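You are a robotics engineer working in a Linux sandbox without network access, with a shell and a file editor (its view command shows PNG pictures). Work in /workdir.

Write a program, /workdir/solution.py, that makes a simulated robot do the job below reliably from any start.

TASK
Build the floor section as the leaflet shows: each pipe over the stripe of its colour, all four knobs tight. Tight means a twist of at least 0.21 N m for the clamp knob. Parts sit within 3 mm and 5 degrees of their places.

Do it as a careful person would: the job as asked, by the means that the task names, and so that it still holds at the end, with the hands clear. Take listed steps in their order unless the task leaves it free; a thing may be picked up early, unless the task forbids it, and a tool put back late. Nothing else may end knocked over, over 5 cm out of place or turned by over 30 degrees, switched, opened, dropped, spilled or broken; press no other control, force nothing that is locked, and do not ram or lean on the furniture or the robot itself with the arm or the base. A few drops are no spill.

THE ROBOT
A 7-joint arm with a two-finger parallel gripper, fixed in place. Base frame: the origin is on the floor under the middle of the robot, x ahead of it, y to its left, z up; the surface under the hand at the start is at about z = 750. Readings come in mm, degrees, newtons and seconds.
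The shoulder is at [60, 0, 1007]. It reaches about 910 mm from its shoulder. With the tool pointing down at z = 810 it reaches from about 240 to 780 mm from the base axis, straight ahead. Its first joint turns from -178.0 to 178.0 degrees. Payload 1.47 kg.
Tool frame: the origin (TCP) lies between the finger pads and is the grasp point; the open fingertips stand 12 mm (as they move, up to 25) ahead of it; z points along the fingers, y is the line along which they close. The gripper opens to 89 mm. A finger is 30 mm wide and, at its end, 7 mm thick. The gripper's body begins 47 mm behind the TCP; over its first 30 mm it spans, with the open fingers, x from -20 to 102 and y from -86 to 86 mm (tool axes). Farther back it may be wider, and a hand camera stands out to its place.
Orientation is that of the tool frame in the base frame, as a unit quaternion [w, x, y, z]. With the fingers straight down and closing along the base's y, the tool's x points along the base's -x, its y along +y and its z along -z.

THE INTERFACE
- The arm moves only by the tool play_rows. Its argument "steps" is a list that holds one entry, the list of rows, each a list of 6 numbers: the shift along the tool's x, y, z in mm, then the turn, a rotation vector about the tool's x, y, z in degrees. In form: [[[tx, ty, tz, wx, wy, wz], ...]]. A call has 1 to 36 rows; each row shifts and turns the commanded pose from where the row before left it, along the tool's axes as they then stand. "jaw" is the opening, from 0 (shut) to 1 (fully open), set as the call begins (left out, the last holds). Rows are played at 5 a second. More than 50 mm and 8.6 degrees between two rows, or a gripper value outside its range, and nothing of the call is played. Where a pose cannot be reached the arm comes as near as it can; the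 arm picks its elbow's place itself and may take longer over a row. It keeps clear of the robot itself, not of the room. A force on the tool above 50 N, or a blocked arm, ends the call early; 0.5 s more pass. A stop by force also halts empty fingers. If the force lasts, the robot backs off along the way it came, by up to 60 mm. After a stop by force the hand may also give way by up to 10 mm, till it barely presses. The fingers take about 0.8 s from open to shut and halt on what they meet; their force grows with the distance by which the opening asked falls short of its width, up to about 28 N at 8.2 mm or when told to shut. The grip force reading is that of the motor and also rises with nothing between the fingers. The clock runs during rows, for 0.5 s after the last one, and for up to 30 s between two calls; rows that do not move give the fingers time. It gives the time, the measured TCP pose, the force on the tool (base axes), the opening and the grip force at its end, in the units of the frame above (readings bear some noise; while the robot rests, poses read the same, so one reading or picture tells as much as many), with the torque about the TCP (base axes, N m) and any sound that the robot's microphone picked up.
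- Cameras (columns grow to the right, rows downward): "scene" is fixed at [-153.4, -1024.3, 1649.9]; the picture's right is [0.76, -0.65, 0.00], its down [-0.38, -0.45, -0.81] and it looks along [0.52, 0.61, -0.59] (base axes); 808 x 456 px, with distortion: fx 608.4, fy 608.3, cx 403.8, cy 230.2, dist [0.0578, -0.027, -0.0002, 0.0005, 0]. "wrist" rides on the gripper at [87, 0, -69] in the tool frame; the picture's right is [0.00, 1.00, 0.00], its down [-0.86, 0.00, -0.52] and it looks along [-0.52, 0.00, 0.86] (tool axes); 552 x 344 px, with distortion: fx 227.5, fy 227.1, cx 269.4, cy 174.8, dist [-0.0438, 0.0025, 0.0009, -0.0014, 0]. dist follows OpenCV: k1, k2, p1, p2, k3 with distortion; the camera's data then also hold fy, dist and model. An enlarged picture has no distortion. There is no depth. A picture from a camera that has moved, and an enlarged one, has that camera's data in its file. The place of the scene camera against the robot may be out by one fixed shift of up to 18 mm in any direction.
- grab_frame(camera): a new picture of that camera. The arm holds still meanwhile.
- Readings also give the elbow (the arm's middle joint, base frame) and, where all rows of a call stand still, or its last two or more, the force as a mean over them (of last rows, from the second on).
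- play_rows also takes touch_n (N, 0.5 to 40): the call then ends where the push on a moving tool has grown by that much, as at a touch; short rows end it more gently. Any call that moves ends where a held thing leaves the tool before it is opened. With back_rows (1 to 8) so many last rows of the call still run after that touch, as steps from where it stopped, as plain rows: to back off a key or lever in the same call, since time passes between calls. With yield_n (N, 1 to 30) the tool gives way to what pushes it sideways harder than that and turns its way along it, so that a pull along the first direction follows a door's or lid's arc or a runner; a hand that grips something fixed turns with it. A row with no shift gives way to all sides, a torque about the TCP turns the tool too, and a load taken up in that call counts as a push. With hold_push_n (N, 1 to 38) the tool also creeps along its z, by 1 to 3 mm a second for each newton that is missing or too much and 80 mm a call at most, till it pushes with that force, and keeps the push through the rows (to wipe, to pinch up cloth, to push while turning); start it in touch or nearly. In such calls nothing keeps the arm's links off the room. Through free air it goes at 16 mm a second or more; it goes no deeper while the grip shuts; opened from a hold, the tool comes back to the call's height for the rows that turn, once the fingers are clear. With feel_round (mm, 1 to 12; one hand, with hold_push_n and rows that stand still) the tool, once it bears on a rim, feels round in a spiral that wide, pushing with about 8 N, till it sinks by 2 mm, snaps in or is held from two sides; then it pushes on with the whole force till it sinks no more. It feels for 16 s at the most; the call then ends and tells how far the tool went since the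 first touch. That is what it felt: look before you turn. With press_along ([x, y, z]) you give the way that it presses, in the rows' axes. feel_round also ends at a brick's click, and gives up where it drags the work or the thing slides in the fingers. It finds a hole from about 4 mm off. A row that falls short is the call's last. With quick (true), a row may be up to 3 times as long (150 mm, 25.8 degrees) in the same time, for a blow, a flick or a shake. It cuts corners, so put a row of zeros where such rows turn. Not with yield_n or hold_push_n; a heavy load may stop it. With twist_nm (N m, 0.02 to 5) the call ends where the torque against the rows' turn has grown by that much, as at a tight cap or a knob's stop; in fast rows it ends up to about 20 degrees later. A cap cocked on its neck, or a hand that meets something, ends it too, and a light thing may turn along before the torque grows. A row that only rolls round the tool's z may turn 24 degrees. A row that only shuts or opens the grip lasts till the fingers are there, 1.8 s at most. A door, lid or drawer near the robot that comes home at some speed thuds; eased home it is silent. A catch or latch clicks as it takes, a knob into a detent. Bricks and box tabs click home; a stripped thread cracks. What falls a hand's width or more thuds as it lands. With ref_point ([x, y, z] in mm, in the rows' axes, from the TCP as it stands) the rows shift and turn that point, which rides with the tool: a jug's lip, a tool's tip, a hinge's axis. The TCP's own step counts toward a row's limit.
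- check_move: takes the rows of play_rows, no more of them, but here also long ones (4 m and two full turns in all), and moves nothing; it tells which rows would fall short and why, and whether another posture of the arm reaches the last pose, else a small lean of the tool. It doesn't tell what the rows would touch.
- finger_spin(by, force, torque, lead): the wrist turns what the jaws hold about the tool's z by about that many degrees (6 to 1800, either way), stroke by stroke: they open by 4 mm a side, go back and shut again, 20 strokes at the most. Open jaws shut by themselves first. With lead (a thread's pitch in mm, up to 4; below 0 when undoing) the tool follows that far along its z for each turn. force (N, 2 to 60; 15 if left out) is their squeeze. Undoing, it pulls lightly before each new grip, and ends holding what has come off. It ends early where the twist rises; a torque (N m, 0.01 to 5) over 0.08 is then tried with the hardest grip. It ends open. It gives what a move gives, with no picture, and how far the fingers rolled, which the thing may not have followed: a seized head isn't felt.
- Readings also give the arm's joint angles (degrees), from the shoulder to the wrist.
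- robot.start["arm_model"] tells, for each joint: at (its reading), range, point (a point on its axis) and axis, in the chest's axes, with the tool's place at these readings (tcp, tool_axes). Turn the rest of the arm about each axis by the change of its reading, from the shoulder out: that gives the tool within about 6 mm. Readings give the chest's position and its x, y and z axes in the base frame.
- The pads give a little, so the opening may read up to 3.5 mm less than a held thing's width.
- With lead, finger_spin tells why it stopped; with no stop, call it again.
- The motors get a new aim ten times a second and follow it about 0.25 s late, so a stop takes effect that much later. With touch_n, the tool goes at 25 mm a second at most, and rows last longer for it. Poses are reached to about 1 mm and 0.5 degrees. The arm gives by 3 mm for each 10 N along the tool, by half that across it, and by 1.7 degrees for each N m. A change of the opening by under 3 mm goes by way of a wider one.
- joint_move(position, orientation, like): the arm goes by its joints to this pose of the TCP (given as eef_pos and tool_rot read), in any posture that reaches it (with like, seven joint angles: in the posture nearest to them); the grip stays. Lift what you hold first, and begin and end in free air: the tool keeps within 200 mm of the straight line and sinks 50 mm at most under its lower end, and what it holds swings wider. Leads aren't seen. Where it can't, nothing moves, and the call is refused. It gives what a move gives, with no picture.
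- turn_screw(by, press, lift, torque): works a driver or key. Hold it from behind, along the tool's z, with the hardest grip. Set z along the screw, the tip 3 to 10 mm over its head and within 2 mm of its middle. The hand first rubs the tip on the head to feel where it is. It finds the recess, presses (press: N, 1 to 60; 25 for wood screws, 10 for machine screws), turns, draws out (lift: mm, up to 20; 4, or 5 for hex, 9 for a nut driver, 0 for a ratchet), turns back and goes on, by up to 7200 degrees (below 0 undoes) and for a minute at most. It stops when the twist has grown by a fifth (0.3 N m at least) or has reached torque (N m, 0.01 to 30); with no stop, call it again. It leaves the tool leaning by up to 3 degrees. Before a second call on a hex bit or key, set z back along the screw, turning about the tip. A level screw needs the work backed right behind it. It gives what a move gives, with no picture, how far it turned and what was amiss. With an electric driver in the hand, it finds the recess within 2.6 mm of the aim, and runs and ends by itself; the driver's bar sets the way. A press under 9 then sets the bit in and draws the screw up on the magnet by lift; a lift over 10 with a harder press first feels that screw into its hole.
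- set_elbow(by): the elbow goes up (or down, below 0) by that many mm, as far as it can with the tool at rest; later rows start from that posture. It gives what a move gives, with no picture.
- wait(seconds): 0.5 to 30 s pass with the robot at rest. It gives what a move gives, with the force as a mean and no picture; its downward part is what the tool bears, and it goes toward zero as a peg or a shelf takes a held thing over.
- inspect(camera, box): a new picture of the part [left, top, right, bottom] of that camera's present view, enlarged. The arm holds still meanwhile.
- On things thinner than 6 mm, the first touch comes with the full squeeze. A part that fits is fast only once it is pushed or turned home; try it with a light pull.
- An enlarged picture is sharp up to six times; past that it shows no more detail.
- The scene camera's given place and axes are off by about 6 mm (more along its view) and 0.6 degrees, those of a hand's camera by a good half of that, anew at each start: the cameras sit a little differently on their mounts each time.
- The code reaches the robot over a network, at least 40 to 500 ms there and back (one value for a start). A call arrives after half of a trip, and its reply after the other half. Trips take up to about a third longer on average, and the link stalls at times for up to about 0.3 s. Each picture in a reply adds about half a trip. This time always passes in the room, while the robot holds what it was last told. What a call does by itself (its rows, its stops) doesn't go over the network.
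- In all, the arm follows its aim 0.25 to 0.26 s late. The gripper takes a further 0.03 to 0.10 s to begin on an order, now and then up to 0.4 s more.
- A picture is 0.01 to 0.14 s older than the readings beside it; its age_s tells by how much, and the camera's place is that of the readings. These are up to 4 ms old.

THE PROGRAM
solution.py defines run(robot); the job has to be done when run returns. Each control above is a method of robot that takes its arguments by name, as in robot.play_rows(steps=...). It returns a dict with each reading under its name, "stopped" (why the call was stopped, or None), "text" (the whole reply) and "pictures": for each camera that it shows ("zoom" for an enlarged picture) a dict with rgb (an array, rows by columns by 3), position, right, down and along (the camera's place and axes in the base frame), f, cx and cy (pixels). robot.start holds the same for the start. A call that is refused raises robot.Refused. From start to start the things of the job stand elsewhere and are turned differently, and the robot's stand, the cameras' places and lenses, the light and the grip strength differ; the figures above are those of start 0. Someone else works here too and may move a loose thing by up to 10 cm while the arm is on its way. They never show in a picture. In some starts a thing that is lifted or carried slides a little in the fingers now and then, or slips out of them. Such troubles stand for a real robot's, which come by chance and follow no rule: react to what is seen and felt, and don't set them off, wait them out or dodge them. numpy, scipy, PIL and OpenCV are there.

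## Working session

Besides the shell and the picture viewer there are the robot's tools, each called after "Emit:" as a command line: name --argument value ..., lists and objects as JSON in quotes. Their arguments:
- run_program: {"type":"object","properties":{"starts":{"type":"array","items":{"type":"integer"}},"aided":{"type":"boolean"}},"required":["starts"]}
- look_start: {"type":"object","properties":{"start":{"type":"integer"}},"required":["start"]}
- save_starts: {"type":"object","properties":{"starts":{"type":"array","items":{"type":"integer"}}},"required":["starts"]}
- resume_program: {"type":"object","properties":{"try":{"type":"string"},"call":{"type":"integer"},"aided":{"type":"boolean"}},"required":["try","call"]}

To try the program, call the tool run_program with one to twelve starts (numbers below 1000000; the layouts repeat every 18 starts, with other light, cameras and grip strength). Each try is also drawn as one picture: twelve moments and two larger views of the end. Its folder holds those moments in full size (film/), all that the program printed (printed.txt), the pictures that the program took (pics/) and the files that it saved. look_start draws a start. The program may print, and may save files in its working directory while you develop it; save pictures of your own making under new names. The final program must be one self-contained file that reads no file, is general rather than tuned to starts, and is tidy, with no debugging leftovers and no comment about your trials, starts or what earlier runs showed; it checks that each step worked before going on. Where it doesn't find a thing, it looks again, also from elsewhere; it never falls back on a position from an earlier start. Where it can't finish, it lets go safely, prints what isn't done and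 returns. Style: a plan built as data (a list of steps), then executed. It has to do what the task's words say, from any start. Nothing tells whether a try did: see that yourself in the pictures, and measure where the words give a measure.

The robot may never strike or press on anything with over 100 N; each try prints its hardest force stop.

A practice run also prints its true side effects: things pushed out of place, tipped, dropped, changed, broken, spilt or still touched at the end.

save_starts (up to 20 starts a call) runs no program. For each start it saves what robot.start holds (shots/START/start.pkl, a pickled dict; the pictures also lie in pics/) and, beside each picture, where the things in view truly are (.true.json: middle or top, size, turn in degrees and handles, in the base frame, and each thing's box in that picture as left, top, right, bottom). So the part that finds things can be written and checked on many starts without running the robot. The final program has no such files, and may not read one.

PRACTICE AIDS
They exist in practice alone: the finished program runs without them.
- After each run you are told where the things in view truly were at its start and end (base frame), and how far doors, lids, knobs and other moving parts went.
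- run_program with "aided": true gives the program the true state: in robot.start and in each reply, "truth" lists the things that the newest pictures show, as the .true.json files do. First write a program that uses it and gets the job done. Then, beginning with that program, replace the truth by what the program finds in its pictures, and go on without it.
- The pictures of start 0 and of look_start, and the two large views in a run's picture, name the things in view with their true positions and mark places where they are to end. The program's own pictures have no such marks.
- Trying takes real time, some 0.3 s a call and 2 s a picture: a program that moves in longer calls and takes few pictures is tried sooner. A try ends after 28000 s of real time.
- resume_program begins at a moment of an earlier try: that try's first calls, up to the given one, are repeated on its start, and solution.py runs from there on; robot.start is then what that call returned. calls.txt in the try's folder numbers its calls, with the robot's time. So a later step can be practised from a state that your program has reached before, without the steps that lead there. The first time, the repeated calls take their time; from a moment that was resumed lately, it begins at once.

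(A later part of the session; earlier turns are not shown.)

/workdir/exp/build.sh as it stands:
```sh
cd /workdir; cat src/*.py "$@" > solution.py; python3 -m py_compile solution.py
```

```bash
cd /workdir && cat src/35_find.py src/40_scene.py
```

```text
# ----------------------------------------------------------------------------- finding things

class Chart:
    """A grid over a part of the table, in which views are laid over one another."""

    def __init__(self, low, high, screens=(), step=2.0):
        self.low, self.high, self.screens, self.step = low, high, screens, step
        self.xy = np.stack(np.meshgrid(np.arange(low[0], high[0], step), np.arange(low[1], high[1], step)), axis=-1)

    def colour(self, view, z):
        """The log colour of each cell, were it at the height z."""
        cells = np.dstack([self.xy, np.full(self.xy.shape[:2], z)])
        colours = view.colour(cells)
        seen = np.isfinite(colours[..., 0])
        for box in self.screens:
            seen[seen] = ~box.hides(view.eye, cells[seen])
        colours[~seen] = np.nan
        return colours

    def covers(self, pose):
        return bool((pose[:2, 3] > self.low).all() and (pose[:2, 3] < self.high).all())

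    def slopes(self, views, z, tint, power):
        """The direction of the edges at the height z as a complex number, the mean of all views."""
        total, count = 0, 0
        for view in views:
            along_y, along_x = np.gradient(cv2.GaussianBlur((self.colour(view, z) @ tint), (0, 0), 0.8))
            slope = along_x + 1j * along_y
            seen, slope = np.isfinite(slope), np.nan_to_num(slope)
            total, count = total + (slope / (np.abs(slope) + FAINT * 0.6)) ** power, count + seen
        return total / np.maximum(count, 1)

    def matches(self, views, z, look, yaws, most):
        """The best level poses for the lines of `look`, which lie at the height z."""
        points, outward, tints, _ = look.marks.transpose(1, 0, 2)
        power = 2 if look.either else 1
        fields = [(self.slopes(views, z, tint, power), (tints == tint).all(axis=1)) for tint in np.unique(tints, axis=0)]
        spots, inward = points[:, 0] + 1j * points[:, 1], -outward[:, 0] - 1j * outward[:, 1]
        margin = int(np.abs(spots).max() / self.step) + 2
        fields = [(np.pad(values.astype(np.complex64), margin), chosen) for values, chosen in fields]
        rows, columns = self.xy.shape[:2]
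        best, best_yaw = np.full((rows, columns), -1.0, np.float32), np.zeros((rows, columns))
        for yaw in yaws:
            spin, score = np.exp(1j * math.radians(yaw)), np.zeros((rows, columns), np.float32)
            for values, chosen in fields:
                for cell, normal in zip(np.round(spots[chosen] * spin / self.step), (inward[chosen] * spin) ** power):
                    x, y = int(cell.real) + margin, int(cell.imag) + margin
                    window = values[y:y + rows, x:x + columns]
                    score += window.real * np.float32(normal.real) + window.imag * np.float32(normal.imag)
            best_yaw[score > best] = yaw
            best = np.maximum(best, score)
        return [(self.xy[cell], best_yaw[cell]) for cell in peaks(best / len(points), round(14 / self.step), 0.12, most)]


def peaks(score, radius, least, most):
    score = np.nan_to_num(score).astype(np.float32)
    tops = np.argwhere((score >= cv2.dilate(score, np.ones((2 * radius + 1,) * 2))) & (score > least))
    return sorted(map(tuple, tops), key=lambda cell: -score[cell])[:most]


def disc(diameter):
    size = 2 * round(diameter / 2) + 1
    return cv2.getStructuringElement(cv2.MORPH_ELLIPSE, (size, size))


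def lying(position, yaw):
    """The pose of a dowel that lies on its side."""
    return frame(position, turn([0, 0, yaw]) @ turn([0, 90, 0]))


def table_like(colours):
    """The share of the colours, given against the table's, that could be the table in light or shade."""
    colours = colours[np.isfinite(colours[:, 0])]
    return np.mean((np.abs(colours @ WOODY) < 0.16) & (colours @ LIGHT > -0.65)) if len(colours) else 1.0


class Finder:
    """Finds parts that rest on a level surface in a set of views."""

    def __init__(self, views, table_colour, screens=(), floor=TABLE):
        self.views, self.table_colour, self.screens, self.floor = views, table_colour, screens, floor

    def near(self, point, most=3):
        """The views that show the point best: steeply and closely."""
        def merit(view):
            return view.scale(point) * unit(view.eye - point)[2] ** 4
        return sorted((view for view in self.views if view.shows(point)), key=merit, reverse=True)[:most]

    def polish(self, kind, pose, span=4.0, swing=None):
        """Fits a part near the pose; None if no view shows it or its colour is wrong."""
        views = self.near(pose[:3, 3])
        if not views:
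            return None
        if kind in (RED_PIPE, BLUE_PIPE):
            twists, axes = lattice([100, 4, 8, 0, 0, 0], [2, 2, 8, 1, 1, 1]), turn([0, 0, yaw_of(pose)])
            props = pose[2, 3] + twists[:, 2] - self.floor - kind.size[2] / 2
            twists = twists[(props > -3) & (props < 11) if props.min() < 5 else twists[:, 2] == 0]
            pose = nudged(pose, twists[sweep(views, kind.look, pose, twists, 1.5, axes, self.screens).argmax()], axes)
        step = max(1.0, span / 8)
        spin = min(5.0, math.degrees(2 * step / kind.size[0]))
        if swing is None:
            swing = 30 if kind is KNOB else 3 * spin
        if kind is DOWEL:
            swing = 0 if pose[2, 2] > 0.9 else max(swing, 20)
        fit = locate(views, kind.look, pose, [span, span, 0, 0, 0, swing], [step, step, 1, 1, 1, spin],
                     screens=self.screens, freedom=[span, span, 0, 0, 0, swing])
        tint, least, most = kind.shade
        inside = apply(fit.pose, np.outer(np.linspace(-0.4, 0.4, 9), [kind.size[0], 0, 0]) + UP * kind.size[2] * 0.4)
        shades = np.concatenate([(view.colour(inside) - self.table_colour) @ tint for view in views])
        shades = shades[np.isfinite(shades)]
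        if not len(shades) or not least < np.median(shades) < most or fit.count < 15:
            return None
        return Part(kind, fit.pose, fit.support)

    def on_table(self, part):
        """Whether what lies round the part has the table's colour, for the most part."""
        half = np.divide(part.kind.size, 2) + 9
        round_it = apply(part.pose, shell(-half, half, 6)) * [1, 1, 0] + UP * self.floor
        round_it = round_it[part.box(4).distance(round_it) > 2]
        colours = [np.zeros((0, 3))]
        for view in self.near(part.pose[:3, 3]):
            hidden = np.any([box.hides(view.eye, round_it) for box in [*self.screens, part.box(1)]], axis=0)
            if not hidden.all():
                colours.append(view.colour(round_it[~hidden]) - view.brightness() - self.table_colour)
        return table_like(np.vstack(colours)) >= (0.4 if part.upright() else 0.6)

    def guesses(self, kind, chart):
        if kind is DOWEL:
            return self.dowel_guesses(chart)
        if kind is KNOB:
            return self.knob_guesses(chart)
        x, y, z = np.divide(kind.size, 2)
        look, top = kind.look, z
        if look.body is not None:
            look, top = Look([(rectangle(-x, x, -y, y, 0), look.tint, look.tint)], spacing=8.0), 0
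        yaws = np.arange(0, 180, min(4.0, math.degrees(2.8 / x)))
        return [level([*xy, self.floor + prop + z], yaw) for prop in kind.props
                for xy, yaw in chart.matches(self.views, self.floor + prop + z + top, look, yaws, KIT[kind] * 2 + 3)]

    def knob_guesses(self, chart):
        """Dark patches of a knob's size."""
        found = []
        for view in self.views:
            dark = -(chart.colour(view, self.floor + 20) @ LIGHT)
            solid = cv2.morphologyEx(np.nan_to_num(dark, nan=-9).astype(np.float32), cv2.MORPH_CLOSE, disc(18 / chart.step))
            core = cv2.erode(solid, disc(18 / chart.step))
            score = core - cv2.morphologyEx(core, cv2.MORPH_OPEN, disc(36 / chart.step))
            ringed = cv2.blur(np.nan_to_num(solid - dark), (7, 7))
            found += [chart.xy[cell] for cell in peaks(ringed * (score > 0.3), 8, 0.05, 8)]
        return [level([*xy, self.floor + KNOB.size[2] / 2]) for xy in found]

    def dowel_guesses(self, chart):
        """Narrow patches of wood colour, each tried as a standing and as a lying dowel."""
        found = []
        for view in self.views:
            woody = chart.colour(view, self.floor + 20) @ WOODY
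            filled = np.nan_to_num(woody, nan=9).astype(np.float32)
            narrow = np.where(np.isfinite(woody), filled - cv2.morphologyEx(filled, cv2.MORPH_OPEN, disc(18 / chart.step)), 0)
            narrow = cv2.GaussianBlur(narrow * (woody > self.table_colour @ WOODY + 0.15), (0, 0), 4 / chart.step)
            for cell in peaks(narrow, round(6 / chart.step), 0.1, 40):
                middle = np.r_[chart.xy[cell], self.floor + 20]
                if any(box.distance(middle) < 2 or box.hides(view.eye, middle) for box in self.screens):
                    continue
                flat = view.ground(view.project(middle), self.floor + 5)
                for pose in [level(middle)] + [lying(flat, yaw) for yaw in range(0, 180, 30)]:
                    swing = 0 if pose[2, 2] > 0.9 else 10
                    twists = lattice([10, 10, 0, 0, 0, swing], [2, 2, 1, 1, 1, 10])
                    scores = sweep([view], DOWEL.look, pose, twists, 1.5, screens=self.screens)
                    if scores.max() > 0.4:
                        found.append((scores.max(), nudged(pose, twists[scores.argmax()])))
        kept = []
        for _, pose in sorted(found, key=lambda item: -item[0]):
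            if all(apart(pose, other) > 5 or abs(pose[2, 2] - other[2, 2]) > 0.5 for other in kept):
                kept.append(pose)
        return kept[:40]

    def find(self, kind, chart, least=0.55):
        """All parts of that kind on the chart, the surest first."""
        guesses = []
        for pose in self.guesses(kind, chart):
            if all(length(pose[:3, 3] - other[:3, 3]) > 4 for other in guesses):
                guesses.append(pose)
        parts = [self.polish(kind, pose) for pose in guesses]
        kept = []
        for part in sorted(filter(None, parts), key=lambda part: -part.support):
            boxes = [*self.screens, *(other.box() for other in kept)]
            if (part.support >= least and all(box.distance(part.pose[:3, 3]) > 3 for box in boxes)
                    and (max(kind.size) > 100 or self.on_table(part))):
                kept.append(part)
        return kept



# ----------------------------------------------------------------------------- what is known of the table

class Scene:
    def __init__(self, shoulder):
        self.base = None      # the pose of the base's top face
        self.floor = TABLE
        self.table_colour = None
        self.table_outline = None  # the lines round a convex area that is surely table
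        self.leaflet = []     # boxes
        self.taken = []       # boxes round spots that were seen not to be bare
        self.loose = []       # parts
        self.built = []       # parts, with poses in the base's axes
        self.column = [Box(frame(shoulder), (-68, -68, -300), (68, 68, -70)),
                       Box(frame(shoulder), (-75, -100, -70), (75, 100, 70))]

    def set_leaflet(self, pose, margin):
        """The leaflet leans back on its stand; the pose is that of its lower edge."""
        wide = 210 + margin
        self.leaflet = [Box(pose @ frame(rotation=turn([0, 30, 0])), (-margin, -wide, 0), (60, wide, 300 + margin)),
                        Box(pose, (70, -wide, 0), (400, wide, 120)), Box(pose, (150, -wide, 0), (400, wide, 265))]

    def section(self):
        """Boxes round the base, its studs and what is built on it."""
        if self.base is None:
            return []
        boxes = [Box(self.base, (-150, -95, -BASE_THICKNESS), (150, 95, 0))]
        for x, y in STUDS:
            boxes += [Box(self.base, (x - r, y - r, 0), (x + r, y + r, top)) for r, top in ((4, STUD_HEIGHT), (7, 7))]
        return boxes + [part.kind.box(self.base @ part.pose) for part in self.built]

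    def section_look(self):
        return Look(BASE_LINES + [(apply(part.pose, path), *tints) for part in self.built if not part.kind.look.either
                                  for path, *tints in part.kind.look.lines])

    def boxes(self, without=None):
        return self.leaflet + self.section() + [part.box() for part in self.loose if part is not without]

    def finder(self, views, without=None):
        return Finder(views, self.table_colour, self.boxes(without), self.floor)

    def of_kind(self, kind):
        return [part for part in self.loose if part.kind is kind]

    def update(self, views, chart, kinds):
        """Replaces what is known of these kinds on the chart by what the views show."""
        self.loose = [part for part in self.loose if not (part.kind in kinds and chart.covers(part.pose))]
        for kind in kinds:
            room = KIT[kind] - sum(part.kind is kind for part in self.built + self.loose)
            self.loose += self.finder(views).find(kind, chart)[:room]

    def free_spots(self, part, chain, rest, room, most=8):
        """Poses on the table near the part, turned as `rest` but for their yaw, with about so much room all round."""
        boxes = self.boxes(part) + self.taken + self.column + [Box(self.base, (-190, -115, -30), (190, 115, 0))]
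        half = np.divide(part.kind.size, 2)
        outline = shell(-half, half, 20) @ rest.T
        places = [np.array([x, y, self.floor - outline[:, 2].min()]) for x in range(200, 800, 20) for y in range(-600, 700, 20)]
        places = sorted((place for place in places if 280 < chain.radius(place) < 660),
                        key=lambda place: length(place - part.pose[:3, 3]))
        yaws = [0] if part.kind.round and abs(rest[2, 2]) > 0.9 else range(0, 180, 15)
        spots = []
        for gap in (room, room * 0.7, room * 0.5):
            for place in np.array(places)[clearance(np.array(places), boxes, gap) >= gap]:
                for pose in (level(place, yaw) for yaw in yaws):
                    points = apply(pose, outline)
                    if (not any(apart(pose, spot) < 50 and abs(wrap(yaw_of(pose) - yaw_of(spot), 180)) < 40 for spot in spots)
                            and apart(pose, part.pose) > 20 and self.surely_table(points)
                            and clearance(points, boxes, gap).min() >= gap):
                        spots.append(pose)
                if len(spots) >= most:
                    return [spot @ frame(rotation=rest) for spot in spots]
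        return [spot @ frame(rotation=rest) for spot in spots]

    def surely_table(self, points):
        return bool((points[:, :2] @ self.table_outline[:, :2].T + self.table_outline[:, 2] < 0).all())


# ----------------------------------------------------------------------------- planning grips and ways

TILTS = (0, 10, -10, 20, -20, 30, -30, 40, 50, 60)
RELEASE = 6  # the fingers let go by opening this much wider than the part


@dataclass
class Grip:
    pose: np.ndarray  # of the tool, in the part's axes
    roll: np.ndarray  # the turn of that pose round a pipe while it is taken
    width: float
    opening: float
    cost: float

    def on(self, part_pose):
        return part_pose @ self.roll @ self.pose


@dataclass
class Move:
    part: Part
    grip: Grip
    target: np.ndarray
    cost: float


def grips(part, floor):
    """All the ways to take hold of the part from above, as it rests."""
    kind, axes = part.kind, part.pose[:3, :3]
    rising = int(np.abs(axes[2]).argmax())
    up, height = np.eye(3)[rising] * np.sign(axes[2, rising]), kind.size[rising]
    if kind.round and rising == 2:
        sides = [(turn([0, 0, yaw])[:, 0], kind.size[0], (0,)) for yaw in range(0, 360, 15)]
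    else:
        sides = [(np.eye(3)[along] * sign, kind.size[across], kind.offsets if kind.size[along] == max(kind.size) else (0,))
                 for along, across in itertools.permutations({0, 1, 2} - {rising}) if kind.size[across] <= 80
                 for sign in (1, -1)]
    sunk = min(kind.depth * 0.4, height / 2) if height > 16 else height / 2  # the middle of the touch, under the top
    room = part.pose[2, 3] + height / 2 - sunk - floor - 1.0
    bite = min(kind.depth - sunk, room)
    for (along, width, offsets), tilt, spare, roll in itertools.product(sides, TILTS, (14, 7), kind.rolls):
        rotation = np.c_[along, np.cross(along, up), -up] @ turn([0, tilt, 0])
        sine, cosine = math.sin(math.radians(tilt)), math.cos(math.radians(tilt))
        aside = np.clip(10 - (room - 5 - (bite - 5) * cosine) / max(abs(sine), 1e-6), 0, 10) * -np.sign(tilt)
        for rank, offset in enumerate(offsets):
            touch = along * offset + up * (height / 2 - sunk)
            pose = frame(touch - rotation @ [aside, 0, tip_length(width) - bite], rotation)
            cost = max(tilt, -1.5 * tilt) / 10 + (tilt != 0) + rank + (14 - spare) / 5 + 3 * (width > 60) + abs(roll) / 12
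            cost += 6 * sum(abs((part.pose @ pose)[:3, 1] @ missed[:3, 1]) > 0.9 and apart(part.pose @ pose, missed) < 15
                            for missed in part.missed)
            yield Grip(pose, frame(rotation=turn([roll, 0, 0])), width, min(width + spare, FULL_OPENING), cost)


class Planner:
    """Finds grips, viewpoints and ways that the arm reaches and that keep clear of what is known."""

    def __init__(self, chain, scene):
        self.chain, self.scene = chain, scene
        self.load = np.zeros((0, 3))  # points on the part in the hand, in tool axes

    def raised(self, pose):
        """The pose, lifted till hand and load pass over the studs."""
        outline = np.vstack([self.load, *(corners(*block) for block in finger_blocks(40)[:4] + BODY_BLOCKS)])
        return shifted(pose, UP * max(0.0, self.scene.floor + 142 - apply(pose, outline)[:, 2].min()))

    def arm_is_clear(self, joints):
        elbow, wrist = self.chain.forward(joints)[1][3:5]
        return clearance(np.linspace(elbow, wrist, 8), self.scene.leaflet, 70).min() >= 70

    def strain(self, pose, opening, boxes):
        """The cost of coming down to the pose: infinite if it is out of reach or the hand would touch anything."""
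        tips, rest = (apply(pose, points) for points in hand_points(opening))
        if tips[:, 2].min() < self.scene.floor - 0.5 or rest[:, 2].min() < self.scene.floor + 6:
            return math.inf
        joints = self.chain.solve(pose)
        if joints is None or not self.arm_is_clear(joints) or self.chain.solve(self.raised(pose), joints) is None:
            return math.inf
        tip_gap, gap = (min(clearance(points + UP * rise, boxes, 15).min() for rise in (0, 20, 45, 90))
                        for points in (tips, rest))
        if tip_gap < 0.5 or gap < 3.5:
            return math.inf
        return (joints[6] / 110) ** 2 + max(0, 6 - tip_gap) / 3 + max(0, 12 - gap) / 4

    def best_move(self, part, targets, drop=0.0, straight=False):
        """The best grip that takes the part to one of the targets, or None. `straight`: the hand ends upright."""
        boxes = self.scene.boxes(part) + self.scene.column
        best, known = None, {}
        for grip in sorted(grips(part, self.scene.floor), key=lambda grip: grip.cost):
            if best and grip.cost >= best.cost:
                break
            ends = [(target, shifted(target @ grip.pose, UP * drop)) for target in targets]
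            ends = [(target, end) for target, end in ends if -end[2, 2] > (0.999 if straight else 0.45)]
            cost = grip.cost + self.strain(grip.on(part.pose), grip.opening, boxes + [part.box(-3)]) if ends else math.inf
            for target, end in ends if cost < (best.cost if best else math.inf) else ():
                key = (np.round(end, 2) + 0.0).tobytes()
                if key not in known:
                    known[key] = self.strain(end, grip.width + RELEASE, boxes)
                if cost + known[key] < (best.cost if best else math.inf):
                    best = Move(part, grip, target, cost + known[key])
        return best

    def hemmed_in(self, part, boxes):
        """Whether the boxes leave no plain grip on the part."""
        return all(self.strain(grip.on(part.pose), grip.opening, boxes) > 4
                   for grip in grips(part, self.scene.floor) if grip.cost < 2.5)

    def way_round(self, part, goals, drop=0.0):
        """A move to a free spot: upright, or else as the part rests now if it can go on from there."""
        spots = self.scene.free_spots(part, self.chain, np.eye(3), 45)
        upright = [spot @ turned for spot in spots for turned in part.kind.turns()]
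        move = self.best_move(part, upright)
        if move or part.upright():
            return move
        now = part.pose
        for spot in self.scene.free_spots(part, self.chain, now[:3, :3], 100, 24):
            move = self.best_move(part, [spot])
            part.pose = spot
            onward = move and (self.best_move(part, goals, drop) or self.best_move(part, upright))
            part.pose = now
            if onward:
                return move
        return None

    def air(self, pose):
        """How far hand and load are from the tall things."""
        points = apply(pose, np.vstack([self.load, hand_points(50)[1]]))
        return clearance(points, self.scene.leaflet + self.scene.column).min()

    def viewpoint(self, target, distance, heading):
        """A pose from which the camera looks steeply down on the target; or None."""
        bearing = self.chain.bearing(target)
        options = itertools.product((heading, bearing, bearing - 50, bearing + 50), range(-24, 49, 8), (19, 8, 30), (1, 0.8))

        def cost(option):
            way, tilt, slant, share = option
            return (abs(wrap(way - heading)) / 50 + abs(slant - tilt) / 12 + abs(tilt) / 16
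                    + abs(slant - 19) / 5 + 10 * (1 - share))

        for way, tilt, slant, share in sorted(options, key=cost):
            rotation = pointing(way, tilt)
            ray = rotation @ turn([0, -slant, 0])[:, 2]
            pose = self.raised(frame(target - ray * distance * share - rotation @ CAMERA, rotation))
            joints = self.chain.solve(pose) if self.air(pose) > 20 else None
            if joints is not None and abs(joints[6]) < 160 and self.arm_is_clear(joints):
                return pose
        return None

    def route(self, start, goal):
        """Rows from one raised pose to another, swinging round the robot and, if need be, drawing in on the way."""
        first, last = self.chain.polar(start), self.chain.polar(goal)
        gap = min(12, self.air(start) - 2, self.air(goal) - 2)
        for inner, outer in ((0, 999), (0, 660), (300, 560), (340, 460), (340, 380)):
            stops = [first, *(np.r_[np.clip(end[0], inner, outer), end[1:]] for end in (first, last)), last]
            path, joints = [start], None
            for a, b in zip(stops, stops[1:]):
                change = b - a
                way = length([change[0], math.radians(change[1]) * max(a[0], b[0]), change[2]])
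                count = math.ceil(max(way / 44, (abs(change[1] + change[3]) + length(change[4:])) / 7.5) - 1e-6)
                for i in range(1, count + 1):
                    path += between(path[-1], self.raised(self.chain.from_polar(a + change * i / count)), 49, 8.4)
            for pose in path[1:-1]:
                joints = self.chain.solve(pose, joints)
                if joints is None or self.air(pose) < gap or not self.arm_is_clear(joints):
                    break
            else:
                return path[1:]
        raise Trouble("there is no clear way for the hand")
```

```bash
cd /workdir && cat src/50_rig.py; cat exp/log.py exp/noknob.py
```

```text
# ----------------------------------------------------------------------------- moving and looking

class Rig:
    """The arm with its camera and with what it holds."""

    def __init__(self, robot):
        self.robot, self.arm = robot, Arm(robot)
        self.scene = Scene(self.arm.chain.shoulder)
        self.planner = Planner(self.arm.chain, self.scene)
        picture = robot.start["pictures"]["wrist"]
        self.frame_size = np.array(picture["rgb"].shape[1::-1])
        self.mount_error = np.zeros(6)
        self.mount = frame(CAMERA, self.arm.pose[:3, :3].T @ camera_axes(picture))
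        self.focal, self.centre = picture["f"], np.array([picture["cx"], picture["cy"]])
        self.held = None  # a part, with its pose in the tool's axes

    def hold(self, part):
        self.held = part
        half = np.divide(part.kind.size, 2) if part else None
        self.planner.load = apply(part.pose, shell(-half, half, 20)) if part else np.zeros((0, 3))

    def free_move(self, rows, opening=None):
        if rows and not self.arm.play(rows, opening):
            raise Trouble(self.arm.stopped)

    def rise(self):
        """Straight up to where the hand may travel."""
        arm = self.arm
        top = self.planner.raised(arm.aim)
        if top[2, 3] > arm.aim[2, 3] + 1:
            self.free_move(between(arm.aim, shifted(arm.aim, UP * 6), 3) + between(shifted(arm.aim, UP * 6), top, 30))
        if not arm.aim_known or abs(arm.joints[2]) > 25:
            arm.jump(arm.aim)

    def travel(self, goal, opening=None):
        """To the raised pose above the goal, where the hand comes to rest."""
        self.rise()
        goal = self.planner.raised(goal)
        self.free_move(self.planner.route(self.arm.aim, goal) + [goal] * 2, opening)

    def lower(self, goal, guarded, force=4.0):
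        """Down to the goal, feeling for a touch over the last `guarded` mm. Tells how far above it the tool stopped."""
        arm = self.arm
        if arm.aim[2, 3] > goal[2, 3] + guarded + 1:
            self.free_move(between(arm.aim, shifted(goal, UP * guarded), 25))
        above = shifted(goal, UP * (arm.aim[2, 3] - goal[2, 3]))
        rows = between(arm.aim, above, 4, 1) + between(above, goal, 4)
        if not arm.play(rows, touch_n=force) and "row's line" not in arm.text:
            raise Trouble(arm.stopped)
        return arm.pose[2, 3] - goal[2, 3]

    def press(self, z, force):
        """Straight down to the height z or to a touch, slowly at first."""
        arm = self.arm
        end = frame([*arm.aim[:2, 3], z], arm.aim[:3, :3])
        slow = shifted(arm.aim, -UP * min(7.5, arm.aim[2, 3] - z))
        if not arm.play(between(arm.aim, slow, 1.5) + between(slow, end, 3), touch_n=force) and "row's line" not in arm.text:
            raise Trouble(arm.stopped)

    def shoot(self, points, bare=True):
        """An enlarged picture of the points; with `bare`, the fingers and their load are blanked out."""
        seen = apply(inverse(self.arm.pose @ self.mount), points)
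        spots = np.clip(seen[:, :2] / np.maximum(seen[:, 2:], 1) * self.focal + self.centre, 0, self.frame_size)
        low, high = spots.min(axis=0) - 4, spots.max(axis=0) + 4
        size = self.frame_size * np.clip(((high - low) / self.frame_size).max(), 1 / 6, 1)
        corner = np.clip((low + high - size) / 2, 0, self.frame_size - size)
        reply = self.robot.inspect(camera="wrist", box=[int(value) for value in (*corner, *(corner + size))])
        picture = reply["pictures"]["zoom"]
        tool = frame(reply["eef_pos"], camera_axes(picture) @ self.mount[:3, :3].T)
        view = View(dict(picture, position=apply(tool, CAMERA)), self.mount_error)  # in the frame of the arm's readings
        view.tool = tool
        if bare:
            for low, high in finger_blocks(self.arm.opening):
                view.blank(apply(view.tool, corners(np.subtract(low, 1.5), np.add(high, 1.5))))
            if self.held:
                view.blank(apply(view.tool, self.held.box(3).corners))
        return view

    def look(self, points, distance, heading=None):
        """Goes where the camera sees the points from that distance and takes a picture; None if it can't."""
        middle = (points.min(axis=0) + points.max(axis=0)) / 2
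        heading = self.arm.chain.bearing(middle) if heading is None else heading
        pose = self.planner.viewpoint(middle, distance, heading)
        if pose is None:
            return None
        self.travel(pose)
        return self.shoot(points)

    def look_over(self, places, distance=360, heading=None):
        """Wide views of the table round these places."""
        views = []
        for x, y in places:
            patch = ring(distance * 0.42, self.scene.floor + 15, (x, y))
            try:
                views.append(self.look(patch, distance, heading))
            except Trouble as trouble:
                print(f"a view is left out: {trouble}")
        return [view for view in views if view]


# ----------------------------------------------------------------------------- the survey

def calibrate(views, base):
    """The error of the camera's mount and the pose of the base that fit the stripes in all views."""
    poses = [locate([view], STRIPES, base, [14, 14, 0, 0, 0, 2], [1.5, 1.5, 1, 1, 1, 1], freedom=[9, 9, 9, 0, 0, 3]).pose
             for view in views]
    error = np.zeros(6)

    def errors(values, traces):
        for view in views:
            view.correct(values[:6])
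        pose = nudged(base, np.r_[values[6:8], 0, 0, 0, values[8]])
        return np.concatenate([misfit(view, pose, traced) + values[9] for view, traced in zip(views, traces)]
                              + [values[:3] / 3, values[3:6] / 0.35])

    for reach in (1.5, 1, 1):
        traces = [trace(view, STRIPES, pose, reach) for view, pose in zip(views, poses)]
        values = least_squares(errors, np.r_[error, np.zeros(4)], args=(traces,), loss="soft_l1", f_scale=0.5).x
        spread = np.median(np.abs(errors(values, traces)))
        error, base = values[:6], nudged(base, np.r_[values[6:8], 0, 0, 0, values[8]])
        poses = [base] * len(views)
    if spread > 0.4:
        raise Trouble("the views of the stripes do not agree")
    return error, base


class Surveyor:
    """Finds the base, the leaflet and the loose parts."""

    def __init__(self, rig):
        self.rig, self.scene = rig, rig.scene
        self.rounds = 0

    def begin(self):
        rig, arm = self.rig, self.rig.arm
        rig.free_move(between(arm.aim, frame([*arm.aim[:2, 3], TABLE + 350], arm.aim[:3, :3]), 45))
        arm.jump(frame([400, 20, TABLE + 365], pointing(0, 12)))
        overview = self.find_base()
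        self.find_leaflet()
        self.calibrate_camera(overview)
        self.survey(list(KIT))

    def find_base(self):
        top = TABLE + BASE_THICKNESS
        for place in [(470, 20), (470, 200), (470, -200), (580, 0), (360, 0)]:
            for view in self.rig.look_over([place], 430, 0):
                chart = Chart(np.subtract(place, 260), np.add(place, 260))
                fits = [locate([view], COLOURED_STRIPES, level([*xy, top], yaw), [5, 5, 0, 0, 0, 2], [1] * 6,
                               freedom=[9, 9, 9, 0, 0, 3])
                        for xy, yaw in chart.matches([view], top, COLOURED_STRIPES, range(0, 360, 2), 5)]
                best = max(fits, key=lambda fit: fit.support * (fit.count > 220), default=None)
                if best and best.support > 0.7:
                    self.scene.base = level([*best.pose[:2, 3], top], yaw_of(best.pose))
                    return view
        raise Trouble("the base is not to be seen")

    def find_leaflet(self):
        """The leaflet stands behind the base; till it is seen, that whole strip is kept clear of."""
        scene = self.scene
        guess = level([scene.base[0, 3] + 150, scene.base[1, 3], TABLE])
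        scene.set_leaflet(shifted(guess, [20, 0, 0]), 60)
        for distance in (400, 470):
            view = self.rig.look(apply(guess, LEAFLET.body * [1, 1.4, 1]), distance, 0)
            fit = view and locate([view], LEAFLET, guess, [70, 110, 0, 0, 0, 16], [6, 6, 1, 1, 1, 2],
                                  freedom=[30, 30, 8, 0, 3, 10])
            if fit and fit.support > 0.35:
                scene.set_leaflet(level([*fit.pose[:2, 3], TABLE], yaw_of(fit.pose)), 6)
                return

    def calibrate_camera(self, overview):
        """Feels the height of the base, and looks at its stripes from three sides."""
        rig, scene = self.rig, self.scene
        middle, bearing = scene.base[:3, 3], rig.arm.chain.bearing(scene.base[:3, 3])
        points = apply(scene.base, rectangle(-120, 120, -45, 45, 0))
        views = [overview] + [rig.look(points, distance, bearing + side) for side, distance in ((115, 300), (-115, 240), (0, 250))]
        views = [view for view in views if view]
        scene.base = calibrate(views, scene.base)[1]
        heading = bearing + wrap(yaw_of(scene.base) - bearing, 90)
        touch = frame(scene.base[:3, 3] + UP * (tip_length(0) - 12), pointing(heading))
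        rig.travel(touch, 0)
        if rig.lower(touch, 26, 3) < 1.5:
            raise Trouble("the base is not felt where it is seen")
        scene.base[2, 3] = rig.arm.pose[2, 3] - tip_length(0)
        scene.floor = scene.base[2, 3] - BASE_THICKNESS
        rig.mount_error, scene.base = calibrate(views, scene.base)

    def survey(self, kinds):
        """Looks over the whole table within reach, each time from somewhat different places."""
        scene, middle = self.scene, self.scene.base[1, 3]
        shift = np.array([(0, 0), (70, 110), (-40, -110), (100, -50)][self.rounds % 4])
        self.rounds += 1
        tiles = [(520, -240), (700, -240), (700, -440), (520, -440), (300, -440), (300, -240), (300, 0), (540, 0),
                 (520, 240), (300, 240), (300, 460), (520, 460), (680, 460), (700, 240)]
        views = self.rig.look_over([shift + (x, middle + y) for x, y in tiles], heading=0)
        chart = Chart((150, middle - 660), (880, middle + 680), scene.leaflet)
        if scene.table_colour is None:
            colours = np.concatenate([chart.colour(view, scene.floor)[::5, ::5].reshape(-1, 3) for view in views])
            scene.table_colour = np.nanmedian(colours - colours.mean(axis=1, keepdims=True), axis=0)
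        scene.update(views, chart, kinds)
        if scene.table_outline is None:
            feet = np.vstack([box.corners[:, :2] for box in scene.boxes()[len(scene.leaflet):]])
            scene.table_outline = ConvexHull(feet).equations
            scene.taken += [part.box(20) for part in scene.of_kind(RED_PIPE) + scene.of_kind(BLUE_PIPE)]  # their rest

    def search(self, kind, place):
        """Looks for parts of that kind round a place."""
        turned = level([*place[:2], 0], self.rig.arm.chain.bearing(place))
        views = self.rig.look_over(apply(turned, [(-110, -50, 0), (0, 70, 0), (110, -50, 0)])[:, :2], 330)
        reach = 150 + max(kind.size) / 2
        self.scene.update(views, Chart(place[:2] - reach, place[:2] + reach, self.scene.leaflet), [kind])

    def track_base(self):
        """Fits the base anew as seen from here. If it isn't where it was, it is sought round about (then False)."""
        scene = self.scene
        look, view = scene.section_look(), self.rig.shoot(scene.section()[0].corners)
        fit = locate([view], look, scene.base, [4, 4, 0, 0, 0, 2], [1, 1, 1, 1, 1, 0.5], screens=scene.boxes())
        if fit.support < 0.45 or fit.count < 40:
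            views = self.rig.look_over([scene.base[:2, 3] + (dx, 0) for dx in (-60, 40)], 400)
            for spans, steps in (([120, 120, 0, 0, 0, 36], [5, 5, 1, 1, 1, 2]), ([4, 4, 0, 0, 0, 2], [1, 1, 1, 1, 1, 0.5])):
                fit = locate(views, look, scene.base, spans, steps, screens=scene.section())
                former, scene.base = scene.base, fit.pose
            if fit.support < 0.45:
                scene.base = former
                raise Trouble("the base is not to be made out")
            return False
        scene.base = fit.pose
        return True

# ---- development logging
import time as _time, pickle as _pickle
np.set_printoptions(suppress=True,linewidth=200,precision=1)
_STD=('clock','eef_pos','tool_rot','force','moment','opening','grasp_force','joint angles','elbow','chest position','chest axes',"joints allow a turn about the tool's z of",'mean force')
class _Spy:
    def __init__(s,robot): s.r=robot; s.start=robot.start; s.Refused=robot.Refused; s.n=0; s.pic=0; s.clock=0; s.truth=None; s.f=open('log.txt','w'); s.b=None; s.state={}
    def __getattr__(s,name):
        def call(**k):
            s.n+=1
            try: r=getattr(s.r,name)(**k)
            except s.Refused as e:
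                s.say(f'REFUSED {name} {e}'); raise
            s.clock=r.get('clock',s.clock)
            if name=='inspect':
                s.pic+=1; s.truth=r.get('truth'); b=s.b; sc=b.scene
                P=lambda ps:[(p.kind.name,p.pose.copy()) for p in ps]
                s.state[s.n]=dict(eef=r['eef_pos'],op=r['opening'],mount=b.rig.mount,err=b.rig.mount_error,base=None if sc.base is None else sc.base.copy(),floor=sc.floor,colour=sc.table_colour,
                    leaflet=[(x.pose,x.half) for x in sc.leaflet],loose=P(sc.loose),built=P(sc.built),held=P([b.rig.held] if b.rig.held else []),truth=s.truth)
                _pickle.dump(s.state,open('state.pkl','wb'))
            else:
                extra=[l.replace("the force on the tool changed by as much as was asked; the commanded pose now lies on the row's line, as far along as the tool got",'TOUCH') for l in r['text'].split('\n') if l.split(':')[0] not in _STD and 'stops so far' not in l and not l.startswith('truth')]
                o={a:b for a,b in k.items() if a not in('steps','position','orientation','like')}
                s.f.write(f"   #{s.n} t{s.clock:.0f} {name} {len(k['steps'][0]) if 'steps' in k else ''} {o} {r['eef_pos']} F{r['force']} op{r['opening']} g{r['grasp_force']} {str(extra or '')[:400]}\n"); s.f.flush()
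            return r
        return call
    def say(s,t): s.f.write(f'#{s.n} t{s.clock:.0f} {t}\n'); s.f.flush()
_spy=None
def _tw(T): return np.r_[T[:3,3],turn_of(T[:3,:3])]
def _wrap(cls,name,fmt,always=False):
    old=getattr(cls,name)
    def new(self,*a,**k):
        before=_spy.b and _spy.b.rig.held; r=None; ok=False
        if always: self.debug=None
        try:
            r=old(self,*a,**k); ok=True
            return r
        finally:
            if ok or (always and self.debug):
                _spy.before=before
                try: _spy.say(f'{name} '+fmt(self,r,*a,**k))
                except Exception as e: _spy.say(f'{name} logfail {e!r}')
    setattr(cls,name,new)
_print=print
def print(*a):
    _spy.say('PRINT '+' '.join(map(str,a)))
    if not str(a[0]).endswith(': done'): _print(f'#{_spy.n} t{_spy.clock:.0f}',*a)
def _parts(sc,ks): return ' | '.join(f'{p.kind.name} {p.pose[:3,3]} {yaw_of(p.pose):.0f} {p.support:.2f}{"" if p.upright() else "L"}' for p in sc.loose if p.kind in ks)
def _true(kind,P):
    T=[t for t in _spy.truth or [] if t['name'].endswith(kind.name)]
    if not T: return ''
    t=min(T,key=lambda t:length(P[:3,3]-t['centre'])); return f" TRUE-est {t['centre']-P[:3,3]} tilt {t['tilt']}"
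def _hold(s,r,*a):
    still,slid,moved=s.debug; H=_spy.before.pose; T=s.arm.pose
    f=lambda F:f'{F.support:.2f} {(inverse(T)@F.pose)[:3,3]-H[:3,3]} r{turn_of((inverse(T)@F.pose)[:3,:3]@H[:3,:3].T)[1]:.1f}'
    return f'{_spy.before.kind.name} still {f(still)} slid {f(slid)} {"MOVED" if moved else ""}'+_true(_spy.before.kind,T@H)
_wrap(Surveyor,'survey',lambda s,r,k:_parts(s.scene,k))
_wrap(Surveyor,'search',lambda s,r,k,p:_parts(s.scene,[k]))
_wrap(Surveyor,'calibrate_camera',lambda s,r,o:f'{s.rig.mount_error.round(2).tolist()} base {_tw(s.scene.base)}')
_wrap(Surveyor,'track_base',lambda s,r,*a,**k:f'{r} {np.r_[s.scene.base[:2,3],yaw_of(s.scene.base)].round(2).tolist()}')
_wrap(Builder,'take',lambda s,r,m:f'{m.part.kind.name} at {_tw(m.part.pose)} cost {m.cost:.1f} held {_tw(s.rig.held.pose)}'+_true(m.part.kind,m.part.pose))
_wrap(Builder,'check_hold',_hold,True)
_wrap(Builder,'check_seat',lambda s,r,st:f'{st.name} sup {s.debug[0].support:.2f} n {s.debug[0].count} d {_tw(s.debug[1])[[0,1,5]]}',True)
_wrap(Arm,'home_in',lambda s,r,g:f'{_tw(inverse(g)@s.pose).round(2).tolist()} aim {_tw(inverse(g)@s.aim)}')
_peck=Builder.peck
def _p(s,g,k):
    if k.landmark: _spy.say(f'mark {s.debug[0].support:.2f} n {s.debug[0].count} {(s.debug[0].pose-s.debug[1])[:2,3]}')
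    return _peck(s,g,k)
Builder.peck=_p
Builder.note=lambda s,t:_spy.say(t)
_init=Builder.__init__
def _i(s,r): _init(s,r); _spy.b=s
Builder.__init__=_i
_run=run
def run(robot):
    global _spy
    _spy=_Spy(robot); t=_time.process_time()
    _run(_spy)
    _print('calls',_spy.n,'pics',_spy.pic,'clock',_spy.clock,'cpu',round(_time.process_time()-t))

_plan=leaflet_plan
def leaflet_plan(): return [s for s in _plan() if s.kind is not KNOB]
```

```bash
cd /workdir && sed -n 1,330p src/60_build.py
```

```text
# ----------------------------------------------------------------------------- building

ATTEMPTS = 8       # for each step
PITCH = 1.25       # of the studs' thread
TIGHT = 0.32       # N m, with a margin over what the task asks
PLAY = 2.0         # how far from its place a part is accepted
PECKS = [(0, 0), (1.1, 0), (-1.1, 0), (0, 1.1), (0, -1.1), (2.2, 0), (-2.2, 0)]  # along and across the pads


def viewing_distance(kind):
    return max(200, 1.2 * kind.size[0] + 20)


def squared(pose, kind):
    """The pose of a part in the tool after the pads have centred it and turned it parallel to themselves."""
    rotation = pose[:3, :3]
    if not (kind.round and abs(rotation[1, 2]) < 0.3):
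        across = rotation[:, np.abs(rotation[1]).argmax()]
        rotation = turn(np.degrees(np.cross(across * np.sign(across[1]), [0, 1, 0]))) @ rotation
    return frame(pose[:3, 3] * [1, 0, 1], rotation)


class Builder:
    def __init__(self, robot):
        self.rig = Rig(robot)
        self.arm, self.scene, self.planner = self.rig.arm, self.rig.scene, self.rig.planner
        self.surveyor = Surveyor(self.rig)
        self.failures = (Trouble, robot.Refused)
        self.origin = None  # where the held part was taken from

    # ---- one step

    def carry_out(self, step):
        action = {"fit": self.fit, "tighten": self.tighten}[step.action]
        for _ in range(ATTEMPTS):
            try:
                if action(step):
                    return True
            except self.failures as trouble:
                print(f"{step.action} {step.name}: {trouble}")
                self.recover()
        return False

    def fit(self, step):
        """Seats a part for the step, or only moves one to where it can be gripped better (then False)."""
        self.make_room(step)
        if not self.scene.of_kind(step.kind):
            self.surveyor.survey([step.kind])
        seat = self.scene.base @ step.seat
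        parts = sorted(self.scene.of_kind(step.kind), key=lambda part: apart(part.pose, self.scene.base))
        parts = [part for part in parts if apart(part.pose, seat) < 30] or parts
        if not parts:
            raise Trouble("no such part is to be seen")
        seats, moves = [seat @ turned for turned in step.kind.turns()], []
        for part in parts:
            moves += filter(None, [self.planner.best_move(part, seats, step.kind.drop, step.kind is KNOB)])
            if moves and moves[-1].cost < 4:
                break
        if not moves:
            self.shift(parts, seats)
            return False
        move = min(moves, key=lambda move: move.cost)
        variant = inverse(self.scene.base) @ move.target
        self.take(move)
        self.insert(step, variant)
        if step.kind is KNOB:
            self.screw_down()
        else:
            self.let_go(move.grip.width)
        self.check_seat(step)
        return True

    def make_room(self, step):
        """Moves aside the parts that would be hemmed in once this step is done."""
        scene, planner = self.scene, self.planner
        coming = step.kind.box(scene.base @ step.seat)
        for part in list(scene.loose):
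            if (part.kind not in (step.kind, HOLDER) and coming.distance(part.box().corners).min() < 200
                    and planner.hemmed_in(part, scene.section() + [coming]) and not planner.hemmed_in(part, scene.section())):
                move = planner.way_round(part, [])
                if move:
                    self.move_aside(move)

    def shift(self, parts, goals):
        """Sets one of the parts down on a free spot."""
        for part in parts:
            move = self.planner.way_round(part, goals, part.kind.drop)
            if move:
                return self.move_aside(move)
        raise Trouble("the hand can't get at the part")

    def move_aside(self, move):
        self.check_bare(move.part, move.target)
        self.take(move)
        self.set_down(move.target)

    def check_bare(self, part, spot):
        half = np.divide(part.kind.size, 2) + 10
        patch = apply(spot, shell(-half, half, 4)) * [1, 1, 0] + UP * self.scene.floor
        view = self.rig.look(patch, 1.3 * viewing_distance(part.kind))
        if view:
            for box in self.scene.boxes():
                patch = patch[~box.hides(view.eye, patch)]
            if table_like(view.colour(patch) - view.brightness() - self.scene.table_colour) > 0.97:
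                return
        self.scene.taken.append(part.kind.box(spot))
        raise Trouble("the spot chosen for a new grip is not bare")

    # ---- taking and letting go

    def take(self, move):
        rig, arm, scene = self.rig, self.arm, self.scene
        part, grip, kind = move.part, move.grip, move.part.kind
        pose = grip.on(part.pose)
        view = rig.look(part.box(8).corners, viewing_distance(kind), yaw_of(pose))
        if view:
            seen = scene.finder([view], part).polish(kind, part.pose)
            if not (seen and seen.support > 0.5):
                self.surveyor.search(kind, part.pose[:3, 3])
                raise Trouble("the part is not where it was seen before")
            pose = shifted(pose, seen.pose[:3, 3] - part.pose[:3, 3]) if kind.round and part.upright() else grip.on(seen.pose)
            part.pose = seen.pose
        rig.travel(pose, grip.opening)
        short = rig.lower(pose, max(kind.depth + 15, scene.floor + 95 - pose[2, 3]))
        if short > 3:
            part.missed.append(pose)
            raise Trouble(f"the hand touched something {short:.0f} mm above the grip")
        arm.grip(0)
        if abs(arm.opening - grip.width) > 3.5:
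            part.missed.append(pose)
            closed_at = arm.opening
            arm.grip(grip.opening)
            raise Trouble(f"the fingers closed to {closed_at:.0f} mm, not to {grip.width:.0f}")
        scene.loose.remove(part)
        self.origin = part.pose
        rig.hold(Part(kind, squared(inverse(arm.pose) @ part.pose, kind)))
        rig.rise()

    def check_hold(self, beside=np.zeros((0, 3))):
        """Sees how the part sits in the fingers now. Gives the view, which also shows the points `beside`."""
        rig, held, kind = self.rig, self.rig.held, self.rig.held.kind
        if self.arm.opening < 3:
            raise Trouble("the fingers are empty")
        points = apply(self.arm.pose, np.clip(held.box(8).corners, [-45, -60, -60], [105, 60, 60]))
        view = rig.shoot(np.vstack([points, beside]), bare=False)
        fingers = [Box(view.tool, np.subtract(low, 1), np.add(high, 1)) for low, high in finger_blocks(self.arm.opening)]
        look, pose, axes = kind.look.anywhere(), view.tool @ held.pose, view.tool[:3, :3]
        still = locate([view], look, pose, [1.5, 0, 0, 0, 0, 0], [0.5] * 6, axes, fingers, [2, 0.3, 0, 0, 0, 0])
        pivot = frame(view.tool[:3, 3] + axes[:, 2] * tip_length(self.arm.opening) * 0.7)
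        slid = locate([view], look, pose, [9, 0, 9, 0, 12, 0], [1, 1, 1, 1, 1.5, 1], axes, fingers, [3, 0.3, 3, 0, 4, 0])
        shift = length(still.pose[:3, 3] - pose[:3, 3])
        moved = slid.support > 0.6 and (shift > 1.4 or slid.support > still.support + 0.15)
        self.debug = (still, slid, moved)
        if not moved and still.support < 0.4:
            raise Trouble("the part is not to be made out in the fingers")
        if moved and kind is DOWEL:
            raise Trouble("the dowel has slid in the fingers")
        rig.hold(Part(kind, inverse(view.tool) @ (slid if moved else still).pose))
        return view

    def let_go(self, width):
        self.arm.grip(min(width + RELEASE, FULL_OPENING))
        self.rig.hold(None)
        self.rig.rise()

    def set_down(self, spot):
        rig, held = self.rig, self.rig.held
        goal = spot @ inverse(held.pose)
        rig.travel(goal)
        rig.lower(shifted(goal, -3 * UP), 40, 2)
        placed = self.arm.pose @ held.pose
        self.scene.loose.append(Part(held.kind, frame([*placed[:2, 3], spot[2, 3]], spot[:3, :3])))
        self.let_go(self.arm.opening + 1)

    def recover(self):
        """Gets the hand free and clear after a failed attempt."""
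        rig = self.rig
        try:
            if rig.held:
                self.arm.play([self.arm.aim] * 3)
            if rig.held and self.arm.opening < 3:
                kind, place = rig.held.kind, (self.arm.pose @ rig.held.pose)[:3, 3]
                rig.hold(None)
                self.surveyor.search(kind, place)
            elif rig.held:
                self.set_down(self.origin)
            rig.rise()
        except self.failures as trouble:
            print(f"while getting clear: {trouble}")

    # ---- seating

    def insert(self, step, variant):
        """Brings the held part over its seat and down into it."""
        rig, arm, scene, kind = self.rig, self.arm, self.scene, step.kind
        for _ in range(3):
            rig.travel(scene.base @ variant @ inverse(rig.held.pose))
            while not self.surveyor.track_base():
                rig.travel(scene.base @ variant @ inverse(rig.held.pose))
            seat = scene.base @ step.seat
            if kind is DOWEL:
                self.check_hold()
                hover = shifted(scene.base @ variant @ inverse(rig.held.pose), UP * (kind.entry + 20))
                rig.free_move(between(arm.aim, hover, 25) + [hover] * 2)
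            view = self.check_hold(apply(seat, ring(12, 0)))
            target = scene.base @ variant
            if kind.landmark:
                mark = locate([view], kind.landmark, seat, [3, 3, 0, 0, 0, 0], [0.5] * 6, screens=[kind.box(view.tool @ rig.held.pose)])
                self.debug = (mark, seat)
                if mark.support > 0.6 and mark.count > 12:
                    target = shifted(target, mark.pose[:3, 3] - seat[:3, 3])
            if self.peck(target @ inverse(rig.held.pose), kind):
                return
        raise Trouble("it does not go in")

    def peck(self, goal, kind):
        """Presses the held part down at the goal and, where it is blocked, a little to each side. True once it is in."""
        rig, arm = self.rig, self.arm
        hover, axes = shifted(goal, UP * (kind.entry + 4)), turn([0, 0, yaw_of(goal)])
        if rig.lower(hover, 12) > 2:
            return False
        for offset in PECKS:
            spot = shifted(hover, axes @ [*offset, 0])
            if any(offset):
                rig.free_move(between(arm.aim, frame([*arm.aim[:2, 3], hover[2, 3]], arm.aim[:3, :3]), 5))
            arm.home_in(spot)
            rig.press(goal[2, 3] + (kind is KNOB) * 5 - 2, 7)
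            gap = arm.pose[2, 3] - goal[2, 3]
            if kind is not KNOB and 1.5 < gap < kind.entry - 1:
                rig.press(goal[2, 3] - 2, 9)
                gap = arm.pose[2, 3] - goal[2, 3]
            self.note(f"peck {offset} gap {gap:.1f}")
            if gap <= max(kind.drop + 1.3, 6):
                return True
        return False

    def note(self, text):
        pass

    def check_seat(self, step):
        """Looks at the seated part. If it is out of place it counts as loose again."""
        scene, kind = self.scene, step.kind
        part = Part(kind, scene.base @ step.seat)
        scene.loose.append(part)
        view = self.rig.look(part.box(8).corners, viewing_distance(kind), yaw_of(self.arm.aim))
        self.surveyor.track_base()
        seat = scene.base @ step.seat
        swing = {KNOB: 30, DOWEL: 0}.get(kind, 3)
        fit = locate([view], kind.look.anywhere(), seat, [6, 6, 0, 0, 0, swing], [0.75, 0.75, 1, 1, 1, 4 if kind is KNOB else 1],
                     screens=scene.boxes(part))
        self.debug = (fit, inverse(seat) @ fit.pose)
        part.pose = fit.pose
        if fit.support < 0.6:
            scene.loose.remove(part)
            self.surveyor.search(kind, seat[:3, 3])
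            raise Trouble("the part is not to be seen in its place")
        if not kind.landmark and (apart(fit.pose, seat) > PLAY or abs(wrap(yaw_of(fit.pose) - yaw_of(seat))) > 3):
            raise Trouble(f"the part sits {apart(fit.pose, seat):.1f} mm from its place")
        scene.loose.remove(part)
        scene.built.append(Part(kind, step.seat if kind is DOWEL else inverse(scene.base) @ fit.pose))

    # ---- the knobs

    def screw_down(self):
        """Spins the knob under the hand till it is tight. True if the twist rose to the torque."""
        arm = self.arm
        self.rig.hold(None)
        for _ in range(5):
            arm.spin(by=1440, lead=PITCH, torque=TIGHT)
            tight = "torque asked for" in arm.text
            if tight:
                break
        self.rig.rise()
        return tight

    def tighten(self, step):
        """Tries a knob again, now that the whole section has settled under all four."""
        rig, scene = self.rig, self.scene
        knob = min((part for part in scene.built if part.kind is KNOB), key=lambda part: apart(part.pose, step.seat))
        part = Part(KNOB, scene.base @ knob.pose)
        scene.built.remove(knob)
        move = self.planner.best_move(part, [part.pose], straight=True)
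        view = move and rig.look(part.box(8).corners, viewing_distance(KNOB), yaw_of(move.grip.on(part.pose)))
        seen = view and scene.finder([view]).polish(KNOB, part.pose)
        scene.built.append(knob)
        if not seen:
            raise Trouble("the knob is not to be seen or reached")
        pose = shifted(move.grip.on(part.pose), seen.pose[:3, 3] - part.pose[:3, 3])
        rig.travel(pose, move.grip.opening)
        if rig.lower(pose, 20) > 3:
            raise Trouble("the hand touched something above the knob")
        self.arm.home_in(pose)
        self.arm.grip(0)
        if not self.screw_down():
            raise Trouble("the twist does not rise")
        return True


def run(robot):
    builder, plan = Builder(robot), leaflet_plan()
    try:
        builder.surveyor.begin()
        while plan and builder.carry_out(plan[0]):
            step = plan.pop(0)
            print(f"{step.action} {step.name}: done")
    except builder.failures as trouble:
        print(trouble)
    builder.recover()
    builder.arm.move(shifted(builder.arm.aim, 60 * UP))
    print("Not done: " + ", ".join(f"{step.action} {step.name}" for step in plan) if plan else "The floor section is built.")
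```

```bash
cd /workdir && sed -n 331,800p src/60_build.py
```

```text
(no output)
```

```bash
cd /workdir && sh exp/build.sh exp/log.py
```

```text
(no output)
```

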